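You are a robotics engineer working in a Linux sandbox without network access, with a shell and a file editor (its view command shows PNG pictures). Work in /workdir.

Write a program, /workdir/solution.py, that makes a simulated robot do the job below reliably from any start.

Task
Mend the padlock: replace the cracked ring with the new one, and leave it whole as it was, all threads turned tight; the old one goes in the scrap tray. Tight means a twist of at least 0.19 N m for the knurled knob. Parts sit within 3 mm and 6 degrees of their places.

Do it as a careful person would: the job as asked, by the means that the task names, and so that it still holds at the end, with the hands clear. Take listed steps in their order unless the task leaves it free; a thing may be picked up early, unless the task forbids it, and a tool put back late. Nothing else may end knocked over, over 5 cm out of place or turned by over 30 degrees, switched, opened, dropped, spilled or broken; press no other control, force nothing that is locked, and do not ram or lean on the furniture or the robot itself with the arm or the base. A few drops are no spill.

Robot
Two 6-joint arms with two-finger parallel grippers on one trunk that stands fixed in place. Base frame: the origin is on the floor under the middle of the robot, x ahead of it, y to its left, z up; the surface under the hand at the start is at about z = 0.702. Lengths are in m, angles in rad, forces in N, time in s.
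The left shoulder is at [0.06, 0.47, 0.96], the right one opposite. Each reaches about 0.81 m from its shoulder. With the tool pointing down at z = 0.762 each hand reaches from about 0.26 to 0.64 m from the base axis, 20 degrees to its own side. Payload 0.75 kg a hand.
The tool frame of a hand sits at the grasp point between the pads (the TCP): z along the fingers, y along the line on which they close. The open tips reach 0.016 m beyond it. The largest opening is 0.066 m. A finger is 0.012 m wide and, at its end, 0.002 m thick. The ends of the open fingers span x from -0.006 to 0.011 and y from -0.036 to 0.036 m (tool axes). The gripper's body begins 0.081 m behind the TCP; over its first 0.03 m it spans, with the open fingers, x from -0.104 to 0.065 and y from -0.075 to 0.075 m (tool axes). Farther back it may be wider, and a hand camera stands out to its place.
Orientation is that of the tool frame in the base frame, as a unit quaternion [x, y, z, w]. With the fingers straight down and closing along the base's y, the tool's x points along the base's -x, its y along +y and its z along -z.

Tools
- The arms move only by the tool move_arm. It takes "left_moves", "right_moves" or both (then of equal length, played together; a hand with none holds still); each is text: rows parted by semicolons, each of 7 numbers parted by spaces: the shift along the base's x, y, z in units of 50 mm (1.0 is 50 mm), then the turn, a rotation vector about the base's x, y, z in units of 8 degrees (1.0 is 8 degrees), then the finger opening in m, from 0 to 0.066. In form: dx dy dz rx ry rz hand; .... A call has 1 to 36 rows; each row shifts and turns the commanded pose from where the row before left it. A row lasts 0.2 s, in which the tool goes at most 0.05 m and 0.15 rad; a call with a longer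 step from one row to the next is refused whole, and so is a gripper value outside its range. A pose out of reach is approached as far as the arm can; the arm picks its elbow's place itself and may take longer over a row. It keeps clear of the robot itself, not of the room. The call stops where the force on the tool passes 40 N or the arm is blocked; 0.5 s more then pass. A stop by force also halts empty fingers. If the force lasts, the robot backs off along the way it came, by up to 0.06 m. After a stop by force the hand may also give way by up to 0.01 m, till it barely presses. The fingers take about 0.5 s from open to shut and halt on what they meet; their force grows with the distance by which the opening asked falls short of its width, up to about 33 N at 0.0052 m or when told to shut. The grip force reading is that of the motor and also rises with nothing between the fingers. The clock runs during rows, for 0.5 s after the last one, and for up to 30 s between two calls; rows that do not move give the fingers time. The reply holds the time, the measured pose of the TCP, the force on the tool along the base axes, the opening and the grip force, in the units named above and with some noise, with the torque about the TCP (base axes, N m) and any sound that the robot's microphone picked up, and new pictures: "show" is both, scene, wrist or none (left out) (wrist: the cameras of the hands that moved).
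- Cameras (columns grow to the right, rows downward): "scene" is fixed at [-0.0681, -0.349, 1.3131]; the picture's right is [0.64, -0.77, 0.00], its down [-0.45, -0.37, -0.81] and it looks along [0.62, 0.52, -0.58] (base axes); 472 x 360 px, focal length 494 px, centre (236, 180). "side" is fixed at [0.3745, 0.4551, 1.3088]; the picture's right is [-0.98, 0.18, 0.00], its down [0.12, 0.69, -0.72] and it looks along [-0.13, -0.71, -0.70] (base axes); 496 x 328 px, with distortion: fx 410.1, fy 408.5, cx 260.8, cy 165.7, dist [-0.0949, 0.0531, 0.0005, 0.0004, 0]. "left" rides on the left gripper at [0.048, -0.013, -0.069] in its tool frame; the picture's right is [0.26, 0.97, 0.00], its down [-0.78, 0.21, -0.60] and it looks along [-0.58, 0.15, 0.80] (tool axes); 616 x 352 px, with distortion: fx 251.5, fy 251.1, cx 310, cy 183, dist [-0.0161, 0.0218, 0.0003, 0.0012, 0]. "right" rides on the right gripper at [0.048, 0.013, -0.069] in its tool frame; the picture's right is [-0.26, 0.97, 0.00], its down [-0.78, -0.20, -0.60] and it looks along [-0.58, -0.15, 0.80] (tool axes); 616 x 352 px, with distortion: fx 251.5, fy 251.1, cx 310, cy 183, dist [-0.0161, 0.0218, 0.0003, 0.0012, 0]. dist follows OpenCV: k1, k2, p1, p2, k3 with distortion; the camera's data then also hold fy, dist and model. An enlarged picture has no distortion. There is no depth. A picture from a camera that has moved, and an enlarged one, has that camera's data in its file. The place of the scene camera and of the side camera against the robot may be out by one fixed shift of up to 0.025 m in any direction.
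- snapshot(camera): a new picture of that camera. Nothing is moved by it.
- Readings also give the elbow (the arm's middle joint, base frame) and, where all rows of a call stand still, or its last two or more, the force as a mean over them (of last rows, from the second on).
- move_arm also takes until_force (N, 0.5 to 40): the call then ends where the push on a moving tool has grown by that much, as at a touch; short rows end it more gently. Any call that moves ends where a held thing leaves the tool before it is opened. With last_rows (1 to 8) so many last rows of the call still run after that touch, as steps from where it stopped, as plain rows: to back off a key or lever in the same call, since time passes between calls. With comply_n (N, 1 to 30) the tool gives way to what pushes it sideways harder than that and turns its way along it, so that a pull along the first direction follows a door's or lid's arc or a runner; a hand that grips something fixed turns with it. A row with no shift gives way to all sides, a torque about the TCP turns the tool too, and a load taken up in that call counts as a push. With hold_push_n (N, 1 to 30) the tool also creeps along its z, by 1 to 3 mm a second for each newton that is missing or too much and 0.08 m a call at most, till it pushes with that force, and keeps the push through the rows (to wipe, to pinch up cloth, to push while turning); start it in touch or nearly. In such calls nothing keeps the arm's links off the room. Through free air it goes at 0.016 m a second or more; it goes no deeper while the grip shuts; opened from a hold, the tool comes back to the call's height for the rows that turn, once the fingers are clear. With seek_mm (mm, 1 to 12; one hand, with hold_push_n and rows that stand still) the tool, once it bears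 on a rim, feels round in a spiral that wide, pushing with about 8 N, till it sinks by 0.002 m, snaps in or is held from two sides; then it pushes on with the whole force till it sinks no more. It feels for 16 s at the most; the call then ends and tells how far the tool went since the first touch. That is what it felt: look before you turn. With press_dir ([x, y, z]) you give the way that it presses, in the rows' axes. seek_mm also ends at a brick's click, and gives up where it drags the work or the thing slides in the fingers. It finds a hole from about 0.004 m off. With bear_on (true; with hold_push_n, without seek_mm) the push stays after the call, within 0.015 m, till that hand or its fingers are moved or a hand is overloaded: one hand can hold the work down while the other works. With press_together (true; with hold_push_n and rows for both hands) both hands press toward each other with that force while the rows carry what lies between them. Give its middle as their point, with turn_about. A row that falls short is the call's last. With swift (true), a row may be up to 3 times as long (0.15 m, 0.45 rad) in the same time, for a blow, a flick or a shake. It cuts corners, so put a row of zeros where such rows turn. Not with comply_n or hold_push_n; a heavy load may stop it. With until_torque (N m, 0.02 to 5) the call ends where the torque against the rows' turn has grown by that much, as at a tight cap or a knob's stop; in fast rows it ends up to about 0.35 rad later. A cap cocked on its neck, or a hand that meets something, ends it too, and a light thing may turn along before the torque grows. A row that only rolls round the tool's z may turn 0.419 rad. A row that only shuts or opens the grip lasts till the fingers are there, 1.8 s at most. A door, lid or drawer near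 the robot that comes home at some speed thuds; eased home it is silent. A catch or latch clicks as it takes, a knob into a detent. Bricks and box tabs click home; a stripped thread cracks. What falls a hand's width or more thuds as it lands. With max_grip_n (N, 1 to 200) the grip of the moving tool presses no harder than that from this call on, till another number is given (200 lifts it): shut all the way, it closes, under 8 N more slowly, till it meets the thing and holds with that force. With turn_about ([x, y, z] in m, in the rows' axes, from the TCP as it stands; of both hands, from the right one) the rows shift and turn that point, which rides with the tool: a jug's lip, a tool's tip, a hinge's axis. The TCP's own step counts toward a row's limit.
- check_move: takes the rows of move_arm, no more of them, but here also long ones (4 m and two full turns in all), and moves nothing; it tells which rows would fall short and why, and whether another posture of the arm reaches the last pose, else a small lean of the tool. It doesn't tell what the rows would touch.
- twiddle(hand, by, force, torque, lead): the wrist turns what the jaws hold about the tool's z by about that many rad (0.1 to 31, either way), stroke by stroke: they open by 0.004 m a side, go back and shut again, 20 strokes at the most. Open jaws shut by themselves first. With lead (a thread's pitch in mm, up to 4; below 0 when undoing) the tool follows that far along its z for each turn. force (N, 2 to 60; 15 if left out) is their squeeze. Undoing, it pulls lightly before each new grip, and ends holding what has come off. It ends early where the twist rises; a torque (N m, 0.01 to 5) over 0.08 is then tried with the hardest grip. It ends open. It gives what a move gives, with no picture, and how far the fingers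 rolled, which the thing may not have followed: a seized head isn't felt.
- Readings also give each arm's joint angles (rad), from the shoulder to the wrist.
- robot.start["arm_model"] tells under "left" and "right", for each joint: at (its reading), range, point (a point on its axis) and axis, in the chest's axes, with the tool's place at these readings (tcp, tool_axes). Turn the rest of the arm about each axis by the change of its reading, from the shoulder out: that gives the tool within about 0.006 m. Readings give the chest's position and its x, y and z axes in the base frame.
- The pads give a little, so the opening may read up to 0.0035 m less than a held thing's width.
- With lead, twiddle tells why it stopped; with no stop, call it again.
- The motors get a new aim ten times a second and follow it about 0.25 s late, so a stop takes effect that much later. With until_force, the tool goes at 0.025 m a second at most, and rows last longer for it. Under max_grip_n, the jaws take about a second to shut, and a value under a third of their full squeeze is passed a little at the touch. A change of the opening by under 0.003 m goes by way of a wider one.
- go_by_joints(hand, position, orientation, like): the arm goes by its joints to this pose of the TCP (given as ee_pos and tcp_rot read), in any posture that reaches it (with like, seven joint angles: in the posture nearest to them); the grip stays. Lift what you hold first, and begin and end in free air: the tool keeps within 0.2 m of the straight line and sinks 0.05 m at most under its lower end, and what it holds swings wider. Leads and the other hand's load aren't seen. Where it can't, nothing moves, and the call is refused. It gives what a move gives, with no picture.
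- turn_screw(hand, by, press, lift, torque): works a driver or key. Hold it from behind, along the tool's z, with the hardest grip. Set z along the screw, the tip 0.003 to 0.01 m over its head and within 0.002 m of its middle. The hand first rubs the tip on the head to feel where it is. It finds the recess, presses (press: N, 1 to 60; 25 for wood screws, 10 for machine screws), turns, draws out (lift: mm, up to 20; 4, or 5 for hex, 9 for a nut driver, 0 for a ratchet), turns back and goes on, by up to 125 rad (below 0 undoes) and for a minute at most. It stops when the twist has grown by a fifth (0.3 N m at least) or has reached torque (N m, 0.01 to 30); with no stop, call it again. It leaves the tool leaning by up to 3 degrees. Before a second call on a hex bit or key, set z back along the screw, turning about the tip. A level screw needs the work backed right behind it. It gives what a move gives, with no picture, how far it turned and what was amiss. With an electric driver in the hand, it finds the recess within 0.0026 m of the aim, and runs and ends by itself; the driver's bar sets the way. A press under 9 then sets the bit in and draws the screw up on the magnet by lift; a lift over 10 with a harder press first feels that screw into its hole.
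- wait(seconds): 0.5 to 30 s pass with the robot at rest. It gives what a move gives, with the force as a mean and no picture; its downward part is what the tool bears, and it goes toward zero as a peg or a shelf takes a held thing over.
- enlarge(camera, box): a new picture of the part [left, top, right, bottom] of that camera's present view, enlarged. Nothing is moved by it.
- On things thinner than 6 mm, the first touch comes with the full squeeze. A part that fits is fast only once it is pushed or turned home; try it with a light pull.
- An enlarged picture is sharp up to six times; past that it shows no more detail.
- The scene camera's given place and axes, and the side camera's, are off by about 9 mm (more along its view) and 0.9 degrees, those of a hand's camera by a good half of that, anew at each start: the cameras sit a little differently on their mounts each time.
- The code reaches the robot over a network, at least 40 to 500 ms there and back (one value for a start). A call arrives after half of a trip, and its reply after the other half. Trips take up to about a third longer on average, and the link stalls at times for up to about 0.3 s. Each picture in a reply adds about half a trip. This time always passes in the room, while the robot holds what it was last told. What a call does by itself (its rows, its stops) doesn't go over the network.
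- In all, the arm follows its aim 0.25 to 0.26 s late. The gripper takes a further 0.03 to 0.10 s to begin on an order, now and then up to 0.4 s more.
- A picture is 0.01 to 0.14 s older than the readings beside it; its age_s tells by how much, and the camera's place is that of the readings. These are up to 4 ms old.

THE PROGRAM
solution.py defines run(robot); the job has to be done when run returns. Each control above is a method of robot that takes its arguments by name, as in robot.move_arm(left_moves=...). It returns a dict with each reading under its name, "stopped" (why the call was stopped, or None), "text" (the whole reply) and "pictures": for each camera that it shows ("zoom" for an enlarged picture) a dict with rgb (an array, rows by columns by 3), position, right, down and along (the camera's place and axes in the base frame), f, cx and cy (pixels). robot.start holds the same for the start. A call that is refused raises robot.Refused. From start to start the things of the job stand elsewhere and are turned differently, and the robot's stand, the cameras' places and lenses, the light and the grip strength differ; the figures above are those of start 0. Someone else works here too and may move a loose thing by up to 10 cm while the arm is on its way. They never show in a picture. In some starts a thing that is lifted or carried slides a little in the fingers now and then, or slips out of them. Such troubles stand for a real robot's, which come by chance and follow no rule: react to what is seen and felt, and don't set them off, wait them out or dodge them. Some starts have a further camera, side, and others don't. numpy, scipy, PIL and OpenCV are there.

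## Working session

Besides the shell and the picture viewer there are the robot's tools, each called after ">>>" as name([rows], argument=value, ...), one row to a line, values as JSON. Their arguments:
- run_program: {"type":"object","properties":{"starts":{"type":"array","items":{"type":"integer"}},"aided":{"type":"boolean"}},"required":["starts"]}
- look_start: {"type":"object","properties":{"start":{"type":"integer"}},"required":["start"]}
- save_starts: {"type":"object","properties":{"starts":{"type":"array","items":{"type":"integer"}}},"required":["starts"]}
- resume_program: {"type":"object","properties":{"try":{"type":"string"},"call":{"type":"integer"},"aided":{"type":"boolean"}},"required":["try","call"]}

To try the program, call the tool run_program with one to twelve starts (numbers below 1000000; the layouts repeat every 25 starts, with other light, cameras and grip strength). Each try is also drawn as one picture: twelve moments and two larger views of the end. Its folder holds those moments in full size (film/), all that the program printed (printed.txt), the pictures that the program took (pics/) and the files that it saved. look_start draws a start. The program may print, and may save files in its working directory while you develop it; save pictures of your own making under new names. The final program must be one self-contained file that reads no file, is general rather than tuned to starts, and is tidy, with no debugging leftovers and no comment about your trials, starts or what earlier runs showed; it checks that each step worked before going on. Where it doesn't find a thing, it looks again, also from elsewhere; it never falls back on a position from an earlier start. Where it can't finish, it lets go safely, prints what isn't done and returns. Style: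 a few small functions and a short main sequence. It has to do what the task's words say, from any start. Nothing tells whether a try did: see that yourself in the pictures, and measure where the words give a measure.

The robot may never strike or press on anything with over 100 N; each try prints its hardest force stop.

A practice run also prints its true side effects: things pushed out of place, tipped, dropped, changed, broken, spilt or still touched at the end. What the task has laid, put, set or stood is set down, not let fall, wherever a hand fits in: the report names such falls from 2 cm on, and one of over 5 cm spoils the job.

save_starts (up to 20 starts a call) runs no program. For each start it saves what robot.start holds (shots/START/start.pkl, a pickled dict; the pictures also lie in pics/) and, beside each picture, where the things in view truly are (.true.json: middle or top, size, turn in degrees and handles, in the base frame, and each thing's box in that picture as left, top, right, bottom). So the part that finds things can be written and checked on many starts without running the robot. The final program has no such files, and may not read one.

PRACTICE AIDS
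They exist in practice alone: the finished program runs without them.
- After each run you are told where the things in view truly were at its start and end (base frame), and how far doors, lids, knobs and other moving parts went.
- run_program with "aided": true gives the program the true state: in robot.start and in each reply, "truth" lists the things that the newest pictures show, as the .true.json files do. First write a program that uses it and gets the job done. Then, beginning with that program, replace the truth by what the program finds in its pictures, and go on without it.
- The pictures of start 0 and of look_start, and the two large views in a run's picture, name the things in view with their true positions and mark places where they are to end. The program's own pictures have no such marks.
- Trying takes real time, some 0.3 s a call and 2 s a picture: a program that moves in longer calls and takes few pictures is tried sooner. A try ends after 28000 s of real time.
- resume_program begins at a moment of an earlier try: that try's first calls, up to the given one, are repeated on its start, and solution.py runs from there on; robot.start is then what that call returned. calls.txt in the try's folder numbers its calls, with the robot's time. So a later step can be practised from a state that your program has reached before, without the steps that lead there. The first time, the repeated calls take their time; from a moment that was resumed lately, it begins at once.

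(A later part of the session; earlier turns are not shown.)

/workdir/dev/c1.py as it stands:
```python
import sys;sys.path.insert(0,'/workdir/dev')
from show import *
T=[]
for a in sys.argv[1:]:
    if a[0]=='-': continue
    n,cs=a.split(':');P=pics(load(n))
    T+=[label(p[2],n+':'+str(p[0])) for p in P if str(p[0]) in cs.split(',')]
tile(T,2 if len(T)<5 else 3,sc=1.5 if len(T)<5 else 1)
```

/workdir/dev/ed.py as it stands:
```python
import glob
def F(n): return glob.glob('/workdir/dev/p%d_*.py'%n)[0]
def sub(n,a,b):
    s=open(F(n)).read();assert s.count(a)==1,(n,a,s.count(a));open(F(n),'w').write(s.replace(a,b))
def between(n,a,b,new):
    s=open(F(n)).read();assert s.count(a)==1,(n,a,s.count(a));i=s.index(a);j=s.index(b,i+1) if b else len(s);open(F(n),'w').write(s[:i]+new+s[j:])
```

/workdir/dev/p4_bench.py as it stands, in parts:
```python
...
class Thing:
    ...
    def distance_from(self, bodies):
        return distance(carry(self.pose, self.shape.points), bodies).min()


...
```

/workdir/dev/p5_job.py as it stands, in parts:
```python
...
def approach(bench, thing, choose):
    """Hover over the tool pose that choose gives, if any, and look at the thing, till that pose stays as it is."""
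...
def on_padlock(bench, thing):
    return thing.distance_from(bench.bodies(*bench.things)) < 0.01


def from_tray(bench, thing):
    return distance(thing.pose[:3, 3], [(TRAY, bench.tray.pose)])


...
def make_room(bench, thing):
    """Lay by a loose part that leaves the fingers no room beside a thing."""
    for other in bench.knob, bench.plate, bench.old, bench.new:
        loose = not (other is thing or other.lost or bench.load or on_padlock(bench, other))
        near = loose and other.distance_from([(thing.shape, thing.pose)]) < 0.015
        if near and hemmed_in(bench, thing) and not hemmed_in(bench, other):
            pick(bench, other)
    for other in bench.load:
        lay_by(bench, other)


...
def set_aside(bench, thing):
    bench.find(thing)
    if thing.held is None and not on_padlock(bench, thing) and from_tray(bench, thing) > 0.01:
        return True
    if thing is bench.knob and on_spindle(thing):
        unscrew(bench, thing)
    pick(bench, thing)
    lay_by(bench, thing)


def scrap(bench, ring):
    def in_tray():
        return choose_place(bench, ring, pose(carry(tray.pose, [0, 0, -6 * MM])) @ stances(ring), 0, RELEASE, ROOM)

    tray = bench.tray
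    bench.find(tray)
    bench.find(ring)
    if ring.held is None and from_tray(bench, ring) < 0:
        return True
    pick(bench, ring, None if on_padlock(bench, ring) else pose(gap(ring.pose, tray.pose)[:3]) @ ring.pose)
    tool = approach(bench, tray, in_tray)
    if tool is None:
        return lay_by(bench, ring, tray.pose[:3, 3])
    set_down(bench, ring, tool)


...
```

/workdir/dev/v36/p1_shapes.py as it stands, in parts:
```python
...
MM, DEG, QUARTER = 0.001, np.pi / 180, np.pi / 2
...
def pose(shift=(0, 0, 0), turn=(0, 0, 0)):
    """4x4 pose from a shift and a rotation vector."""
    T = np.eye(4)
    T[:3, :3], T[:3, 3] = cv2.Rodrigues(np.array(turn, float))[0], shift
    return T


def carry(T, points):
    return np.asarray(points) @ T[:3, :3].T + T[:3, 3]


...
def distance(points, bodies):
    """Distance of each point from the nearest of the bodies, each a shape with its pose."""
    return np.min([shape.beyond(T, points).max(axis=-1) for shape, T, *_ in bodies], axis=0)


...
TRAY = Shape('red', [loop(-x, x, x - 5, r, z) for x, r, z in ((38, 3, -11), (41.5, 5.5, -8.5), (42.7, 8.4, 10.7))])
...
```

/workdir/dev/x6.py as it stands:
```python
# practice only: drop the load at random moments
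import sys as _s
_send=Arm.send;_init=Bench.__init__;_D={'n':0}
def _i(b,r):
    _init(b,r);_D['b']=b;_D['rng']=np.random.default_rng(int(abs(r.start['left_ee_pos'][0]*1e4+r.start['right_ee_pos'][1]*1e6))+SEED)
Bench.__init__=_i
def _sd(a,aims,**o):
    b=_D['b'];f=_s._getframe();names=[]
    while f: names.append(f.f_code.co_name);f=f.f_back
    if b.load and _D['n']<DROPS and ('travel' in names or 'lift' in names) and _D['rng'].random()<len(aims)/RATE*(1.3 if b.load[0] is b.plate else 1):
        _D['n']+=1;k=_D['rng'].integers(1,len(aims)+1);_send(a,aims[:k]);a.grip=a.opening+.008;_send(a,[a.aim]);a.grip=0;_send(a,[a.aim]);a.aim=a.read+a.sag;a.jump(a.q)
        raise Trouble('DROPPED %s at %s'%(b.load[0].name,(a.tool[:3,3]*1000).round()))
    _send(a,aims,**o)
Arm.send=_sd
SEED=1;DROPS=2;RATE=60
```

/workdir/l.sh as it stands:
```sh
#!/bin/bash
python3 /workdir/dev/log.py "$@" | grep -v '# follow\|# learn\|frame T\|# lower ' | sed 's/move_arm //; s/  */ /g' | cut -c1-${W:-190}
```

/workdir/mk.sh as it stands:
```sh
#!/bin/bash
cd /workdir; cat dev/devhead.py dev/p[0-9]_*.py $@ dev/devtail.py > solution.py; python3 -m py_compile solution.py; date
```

View /workdir/v/a.png

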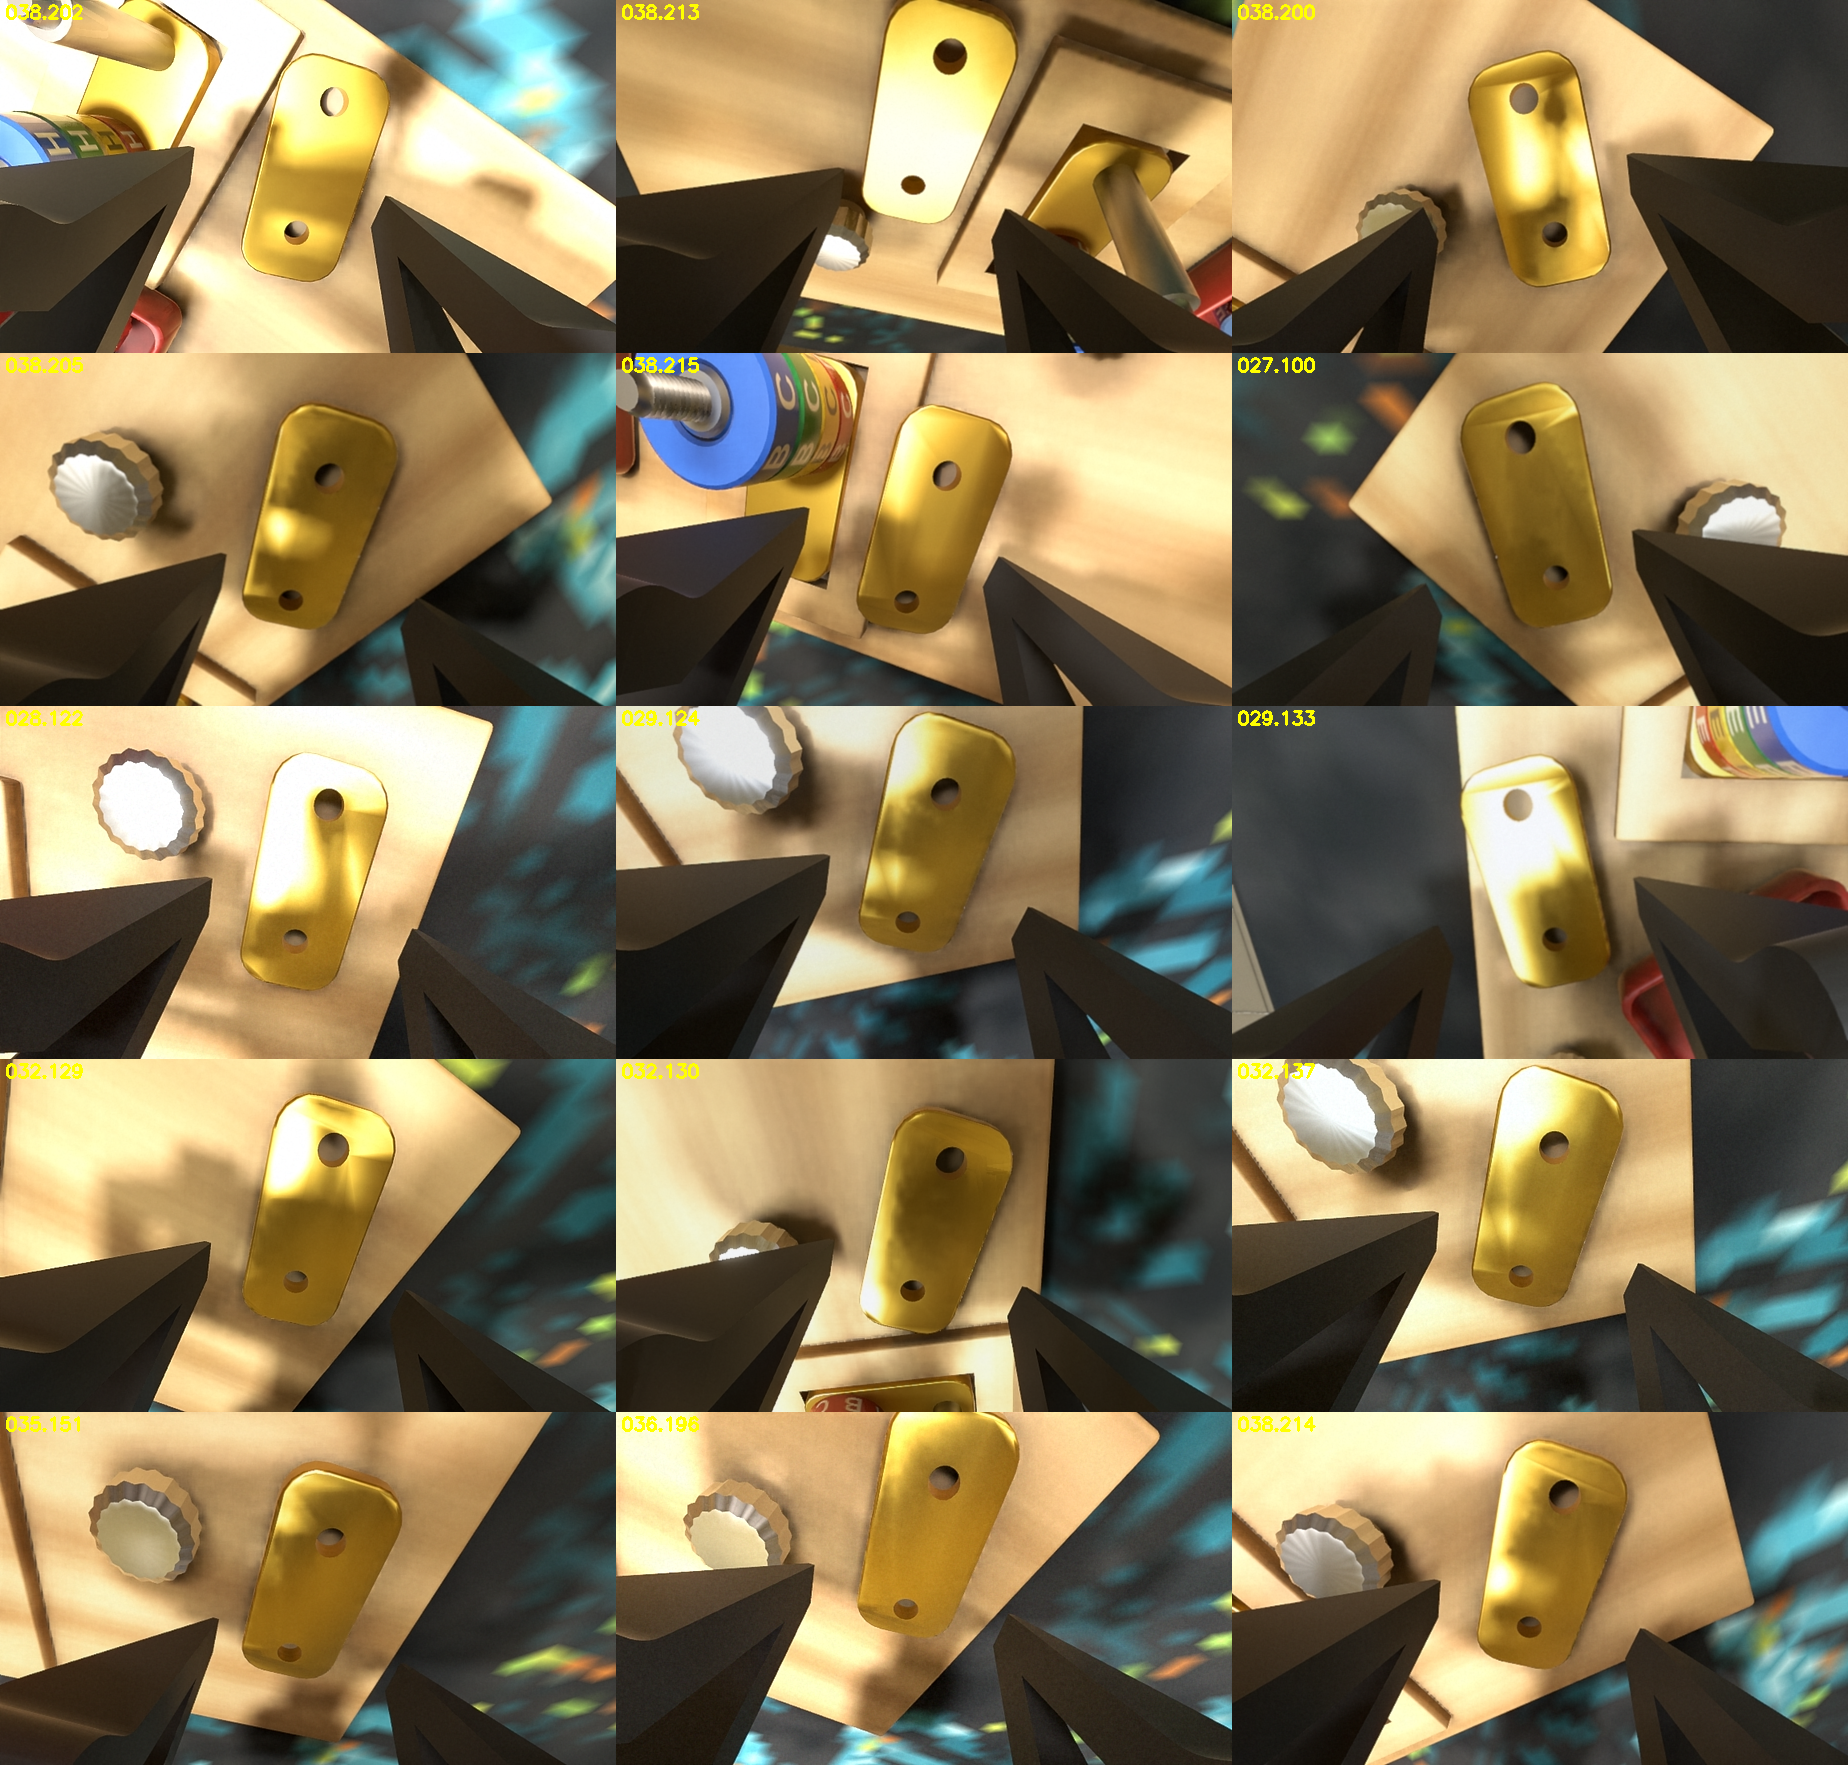

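```bash
cd /workdir && ./mk.sh; echo "038_start202 138" > dev/resume.txt; W=150 ./l.sh 038.202 300 620 | grep -v -E "settle|lower|loosen|twists|letters" | head -70
```

```text
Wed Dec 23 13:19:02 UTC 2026
300 # inspect thing=new ring step=[-0. -0.6 0.8][ 0.4 -0.2 0.2] share=0.8922 T=[-4.6 68.7 45.3] yaw 81.8 tilt 0.2
300 # held step=[-0.4 0.1 -1.3][ 8.3 -0.2 179.4]
304 # inspect thing=new ring step=[-0.1 0. -0.3][-0.2 0.2 0.3] share=0.8196 T=[ 1.6 1.1 99.4] yaw 0.3 tilt 0.3
304 # held step=[-0.5 0.1 -1. ][ -7.7 0.5 -172.6]
319 # inspect thing=new ring step=[-3. 1.6 0. ][ 0. -0. -3.1] share=0 T=[-3.5 1.3 75. ] yaw -1.6 tilt 0.0
319 # TROUBLE why=the new ring is not where it should be
319 # STEP step=fit_on thing=new ring
337 # inspect thing=new ring share=0.2363 T=[-0.3 -0.7 55.7] yaw 0.2 tilt 3.1
346 # match thing=blue score=0.3815 T=[ 14.3 -71.6 4. ] yaw 0.0 tilt 0.0
358 # inspect thing=new ring share=0.2056 T=[ 15.8 -46.8 16.8] yaw 120.9 tilt 72.4
358 # match thing=blue score=0.3582 T=[ 60.4 -55.6 4. ] yaw 0.0 tilt 0.0
370 # inspect thing=new ring share=0.1447 T=[ 57.6 -56.6 11.3] yaw -2.3 tilt 170.1
370 # match thing=blue score=0.3078 T=[46.1 1.6 4. ] yaw 0.0 tilt 0.0
382 # inspect thing=new ring share=0.2122 T=[-0.7 -0.2 55.3] yaw 1.2 tilt 0.6
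382 # match thing=blue score=0.2652 T=[-111.3 -66.8 4. ] yaw 0.0 tilt 0.0
395 # inspect thing=new ring share=0.1461 T=[-84.3 -40. 27.1] yaw 68.6 tilt 108.3
408 # inspect thing=new ring share=0.3543 T=[-0.6 -0.6 54.3] yaw -1.0 tilt 0.3
422 # calibrated seen=[np.True_, np.True_, np.True_]
431 # match thing=blue score=0.2858 T=[-85.9 -12.7 4. ] yaw 0.0 tilt 0.0
448 # inspect thing=new ring share=0.051 T=[-68.7 -13.1 43.4] yaw 58.3 tilt 129.8
448 # match thing=blue score=0.2351 T=[ 57.2 -241.7 4. ] yaw 0.0 tilt 0.0
466 # inspect thing=new ring share=0.08823 T=[ 42.6 -233.6 11.1] yaw 56.0 tilt 57.5
466 # match thing=blue score=0.2307 T=[-1.6 0. 4. ] yaw 0.0 tilt 0.0
483 # inspect thing=new ring share=0.4802 T=[-0.2 -0.6 54.3] yaw -0.7 tilt 0.1
483 # match thing=blue score=0.2128 T=[127.2 44.5 4. ] yaw 0.0 tilt 0.0
495 # inspect thing=new ring share=0.09175 T=[126.5 23.1 11.9] yaw -20.7 tilt 89.3
508 # inspect thing=new ring share=0.2053 T=[-0.5 -0.5 54.7] yaw -0.1 tilt 1.0
508 # TROUBLE why=the new ring is not to be found
508 # STEP step=fit_on thing=new ring
523 # inspect thing=new ring share=0.3519 T=[-0.6 -1. 58. ] yaw -2.1 tilt 5.6
532 # match thing=blue score=0.387 T=[ 14.3 -71.6 4. ] yaw 0.0 tilt 0.0
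545 # inspect thing=new ring share=0.112 T=[ 30.1 -96.3 20.2] yaw 132.6 tilt 107.3
545 # match thing=blue score=0.3592 T=[ 60.4 -55.6 4. ] yaw 0.0 tilt 0.0
558 # inspect thing=new ring share=0.1833 T=[ 80.4 -26.9 17.7] yaw 95.8 tilt 90.0
558 # match thing=blue score=0.3251 T=[47.7 1.6 4. ] yaw 0.0 tilt 0.0
570 # inspect thing=new ring share=0.3177 T=[-0.5 -0.1 55.3] yaw 0.6 tilt 1.0
570 # match thing=blue score=0.2869 T=[-66.8 -17.5 4. ] yaw 0.0 tilt 0.0
582 # inspect thing=new ring share=0.06345 T=[-89.5 -12.6 8.4] yaw -52.6 tilt 120.8
595 # inspect thing=new ring share=0.2265 T=[ -4.2 -13.6 79.3] yaw -2.2 tilt 37.3
609 # match thing=blue score=0.2623 T=[-85.9 -12.7 4. ] yaw 0.0 tilt 0.0
```

>>> resume_program(try="038_start202", call=138)

```text
start 202: the program ran to its end; ended at 788 s after 358 calls; force stops 0; side effects: none; picture: runs/040_start202/film.png
truly, at the start (base frame, m): letter ring middle [0.425, 0.15, 0.73], turned -90.0 degrees; letter ring middle [0.425, 0.15, 0.742], turned -90.0 degrees; letter ring middle [0.425, 0.15, 0.754], turned -90.0 degrees; new ring middle [0.419, 0.221, 0.718], turned -9.0 degrees; end plate middle [0.444, 0.15, 0.777], turned -90.0 degrees; knurled knob middle [0.425, 0.15, 0.792], turned -90.0 degrees; cracked ring middle [0.425, 0.15, 0.766], turned -90.0 degrees; scrap top [0.341, 0.132, 0.716], turned -176.0 degrees; padlock frame middle [0.444, 0.15, 0.751], turned -90.0 degrees; scrap tray middle [0.341, 0.132, 0.723], turned -176.0 degrees; mending board middle [0.425, 0.15, 0.711], turned -90.0 degrees; striped rag middle [0.82, 0.27, 0.956], its own corners [[0.787, 0.452, 0.942], [0.748, 0.144, 0.942], [0.916, 0.157, 0.942], [0.934, 0.344, 0.942]], 60% lying open
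truly, at the end (base frame, m): letter ring middle [0.422, 0.152, 0.73], turned -91.0 degrees; letter ring middle [0.422, 0.152, 0.742], turned -91.0 degrees; letter ring middle [0.422, 0.152, 0.754], turned -91.0 degrees; new ring middle [0.422, 0.152, 0.766], turned -91.0 degrees; end plate middle [0.441, 0.151, 0.777], turned -91.0 degrees; knurled knob middle [0.422, 0.152, 0.792], turned 105.0 degrees; cracked ring middle [0.339, 0.133, 0.722], turned -81.0 degrees; scrap top [0.339, 0.134, 0.716], turned -176.0 degrees; padlock frame middle [0.441, 0.152, 0.751], turned -91.0 degrees; scrap tray middle [0.339, 0.134, 0.723], turned -176.0 degrees; mending board middle [0.423, 0.152, 0.711], turned -90.0 degrees
Trouble: the knob touches down too early
Trouble: stopped in row 8 (left hand): the held thing left the tool; the commanded pose is now the measured one
The padlock is mended.
```

```bash
cd /workdir && W=150 ./l.sh 038.202 208 300 | grep -v -E "settle|lower|loosen|twists|letters|held|closed|lifted" | head -50; W=150 ./l.sh 038.202 620 790 | grep -E "inspect|TROUBLE|STEP" | head -40; cd dev; python3 c1.py -n 038.202:210,247,260,319
```

```text
210 # inspect thing=knob share=0.6608 T=[-41.8 -40.9 33. ] yaw 89.4 tilt 0.0
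210 # STEP step=set_aside thing=end plate
214 # inspect thing=end plate step=[-0.1 0.1 0.4][0. 0. 1.] share=0.8864 T=[18.9 0.1 65.4] yaw 1.0 tilt 0.0
214 # pick T=[18.9 0.1 65.4] yaw 1.0 tilt 0.0 tool=[22.4 0.2 79.4] yaw -179.0 tilt 180.0
218 # pull step=[-0.9 0.2 12.4][0.1 0.3 0. ] pull=2
219 # STEP step=set_aside thing=end plate
236 # inspect thing=end plate share=0.851 T=[24. -1.9 77.7] yaw 1.7 tilt 16.8
236 # STEP step=scrap thing=cracked ring
240 # inspect thing=cracked ring step=[-0.3 -0.5 0.3][0. 0. 0.2] share=0.5502 T=[-0.3 -0.5 54.3] yaw 0.2 tilt 0.0
240 # pick T=[-0.3 -0.5 54.3] yaw 0.2 tilt 0.0 tool=[ 3. -1.6 67.8] yaw 162.2 tilt 180.0
244 # pull step=[-0.9 1.3 11.5][ 0.2 0.2 -0. ] pull=2
247 # inspect thing=cracked ring step=[-0.4 0.1 0.7][-0.2 1. 0.4] share=0.8305 T=[-3.4 2. 94.4] yaw 0.5 tilt 1.2
251 # inspect thing=scrap tray step=[ 0.4 1. -0.2][ 0.1 0.1 -0.1] share=0.9109 T=[-84.2 -18.1 10.8] yaw -176.3 tilt 0.2
251 # set down T=[-84.2 -18.1 11. ] yaw -26.7 tilt 0.8 tool=[-81.3 -21. 23.7] yaw 135.0 tilt 180.0
260 # inspect thing=cracked ring step=[-1.6 1. -0.8][ 0.1 0.6 -0.4] share=0.9268 T=[-85.2 -17.8 9. ] yaw -27.1 tilt 0.6
260 # STEP step=scrap thing=cracked ring
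260 # STEP step=fit_on thing=new ring
260 # seated miss=[ 5.2 -70.5 48. ][ -0. -0. -80.7]
264 # inspect thing=new ring step=[-0.3 0.3 0.8][-0.1 0. 1.1] share=0.9207 T=[-6. 71.3 6.8] yaw 82.4 tilt 0.1
264 # pick T=[-6. 71.3 6.8] yaw 81.4 tilt 0.1 tool=[-6.3 69.1 20.7] yaw 81.4 tilt 174.9
271 # TROUBLE why=DROPPED new ring at [-6. 68. 35.]
271 # STEP step=fit_on thing=new ring
288 # inspect thing=new ring share=0.9117 T=[-5.4 69.4 6. ] yaw 138.7 tilt 0.0
288 # seated miss=[ 4.9 -70.1 48. ][ 0. -0. -80.]
292 # inspect thing=new ring step=[-0.1 0.5 0.7][-0.1 -0.1 -0.2] share=0.9129 T=[-5.5 69.9 6.7] yaw 81.5 tilt 0.1
292 # pick T=[-5.5 69.9 6.7] yaw 81.5 tilt 0.1 tool=[-5.8 67.7 20.6] yaw 81.5 tilt 174.9
300 # inspect thing=new ring step=[-0. -0.6 0.8][ 0.4 -0.2 0.2] share=0.8922 T=[-4.6 68.7 45.3] yaw 81.8 tilt 0.2
626 # inspect thing=new ring share=0.1795 T=[-100.3 -21.5 29.9] yaw -121.8 tilt 125.6
639 # inspect thing=new ring share=0.5482 T=[-0.7 -0.2 55.4] yaw 0.8 tilt 0.9
639 # STEP step=fit_on thing=end plate
643 # inspect thing=end plate step=[-0.2 -1. -0.1][-0. -0. 1.2] share=0.08147 T=[23.7 -2.9 77.6] yaw 2.9 tilt 16.7
643 # TROUBLE why=the end plate is not where it should be
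643 # STEP step=fit_on thing=end plate
660 # inspect thing=end plate share=0.1604 T=[26.8 22.6 80.1] yaw -129.5 tilt 66.0
681 # inspect thing=end plate share=0.8481 T=[ 37.7 -63.5 9.7] yaw 18.1 tilt 14.3
685 # inspect thing=end plate step=[-0.1 0.1 -0.1][ 0. 0. -0.1] share=0.8254 T=[ 37.6 -63.4 9.6] yaw 18.0 tilt 14.4
690 # inspect thing=end plate step=[-0. -0. 0.5][ 0.1 -0.5 0.2] share=0.852 T=[ 37.6 -65.3 45.6] yaw 17.9 tilt 14.2
693 # inspect thing=end plate step=[ 0. -0.1 -0.3][ 0.1 -1.2 0.2] share=0.8382 T=[ 19.7 -3.3 102.3] yaw 0.1 tilt 1.3
706 # inspect thing=end plate step=[0.1 0.1 0. ][-0. -0.1 -0.2] share=0.8666 T=[18.8 -0.2 65.5] yaw 0.2 tilt 0.1
706 # STEP step=fit_on thing=end plate
706 # STEP step=screw_on thing=knob
710 # inspect thing=knob step=[-8.9 7.5 0. ][ 0. 0. -0.3] share=0.05859 T=[-50.7 -33.3 33. ] yaw 89.1 tilt 0.0
710 # TROUBLE why=the knob is not where it should be
710 # STEP step=screw_on thing=knob
723 # inspect thing=knob share=0.5125 T=[-55.7 -23.4 17.2] yaw 85.1 tilt 90.0
727 # inspect thing=knob step=[-0.3 -0.8 -0. ][0. 0. 1.5] share=0.4632 T=[-55.9 -24.2 17.2] yaw 86.9 tilt 90.0
732 # inspect thing=knob step=[0.6 0.1 0.7][-0. -0.4 0.1] share=0.5003 T=[-55.8 -27.3 57.1] yaw 79.5 tilt 90.3
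745 # inspect thing=knob step=[1.9 2. 0.2][-0. 0. -1.8] share=0.6964 T=[-8.8 82.5 11.2] yaw -149.4 tilt 0.0
745 # STEP step=screw_on thing=knob
749 # inspect thing=knob step=[0.2 0.2 0.1][ 0. 0. -2.4] share=0.5603 T=[-8.6 82.8 11.3] yaw -151.8 tilt 0.0
755 # inspect thing=knob step=[0.2 0.2 0.5][ 0.4 -0.1 0.1] share=0.5158 T=[-9. 83.7 49.2] yaw -151.7 tilt 0.6
757 # TROUBLE why=stopped in row 9 (left hand): the held thing left the tool; the commanded pose is now the measured one
757 # STEP step=screw_on thing=knob
770 # inspect thing=knob share=0.6683 T=[-5.3 66.6 11. ] yaw -135.6 tilt 0.0
774 # inspect thing=knob step=[0. 0.2 0.3][ 0. -0.1 -1.2] share=0.5838 T=[-5.3 66.8 11.3] yaw -136.8 tilt 0.1
779 # inspect thing=knob step=[ 0.2 -0.2 0.2][ 0.6 0.2 -0.1] share=0.5358 T=[-5.9 67.1 48.9] yaw -136.9 tilt 0.9
782 # inspect thing=knob step=[-0. -0.3 0.6][-0.8 0.1 -0. ] share=0.6417 T=[ 0.4 1.5 106. ] yaw 108.2 tilt 0.9
```

View /workdir/v/a.png

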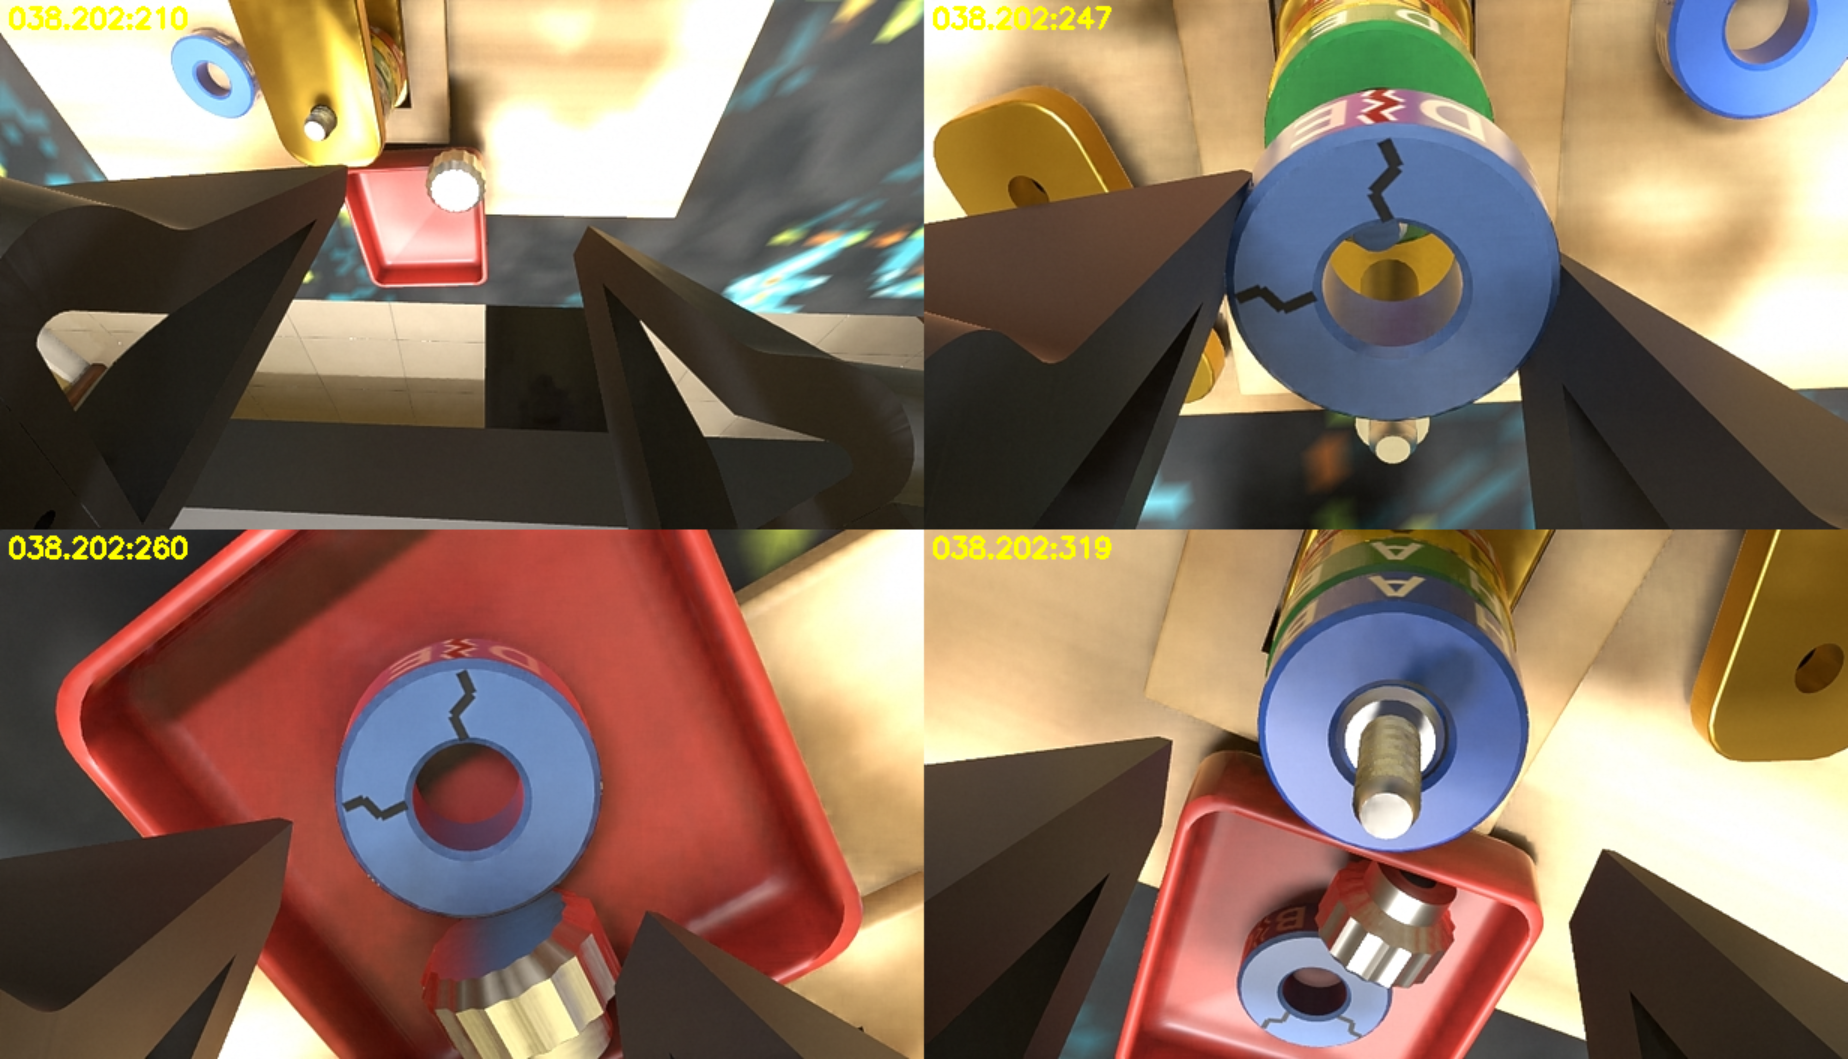

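```bash
cd /workdir && cat > /tmp/e.py <<'E'
exec(open('/workdir/dev/ed.py').read())
sub(4,'''        return distance(carry(self.pose, self.shape.points), bodies).min()
''','''        theirs = np.vstack([carry(T, shape.points) for shape, T, *_ in bodies])
        return min(distance(carry(self.pose, self.shape.points), bodies).min(), distance(theirs, [(self.shape, self.pose)]).min())
''')
sub(5,'''[(thing.shape, thing.pose)]) < 0.015''','''[(thing.shape, thing.pose)]) < 0.01''')
sub(5,'''def from_tray(bench, thing):
    return distance(thing.pose[:3, 3], [(TRAY, bench.tray.pose)])
''','''def in_tray(bench, thing):
    return distance(thing.pose[:3, 3], [(TRAY, bench.tray.pose)]) < 0
''')
sub(5,'''not on_padlock(bench, thing) and from_tray(bench, thing) > 0.01:''','''thing.pose[2, 3] < 15 * MM and not in_tray(bench, thing):''')
sub(5,'''from_tray(bench, ring) < 0:''','''in_tray(bench, ring):''')
sub(5,'''    def in_tray():
''','''    def place():
''')
sub(5,'''approach(bench, tray, in_tray)''','''approach(bench, tray, place)''')
E
python3 /tmp/e.py; sed -i 's/SEED=1;DROPS=2;RATE=60/SEED=2;DROPS=3;RATE=90/' dev/x6.py && ./mk.sh dev/x6.py
```

```text
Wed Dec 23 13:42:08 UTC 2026
```

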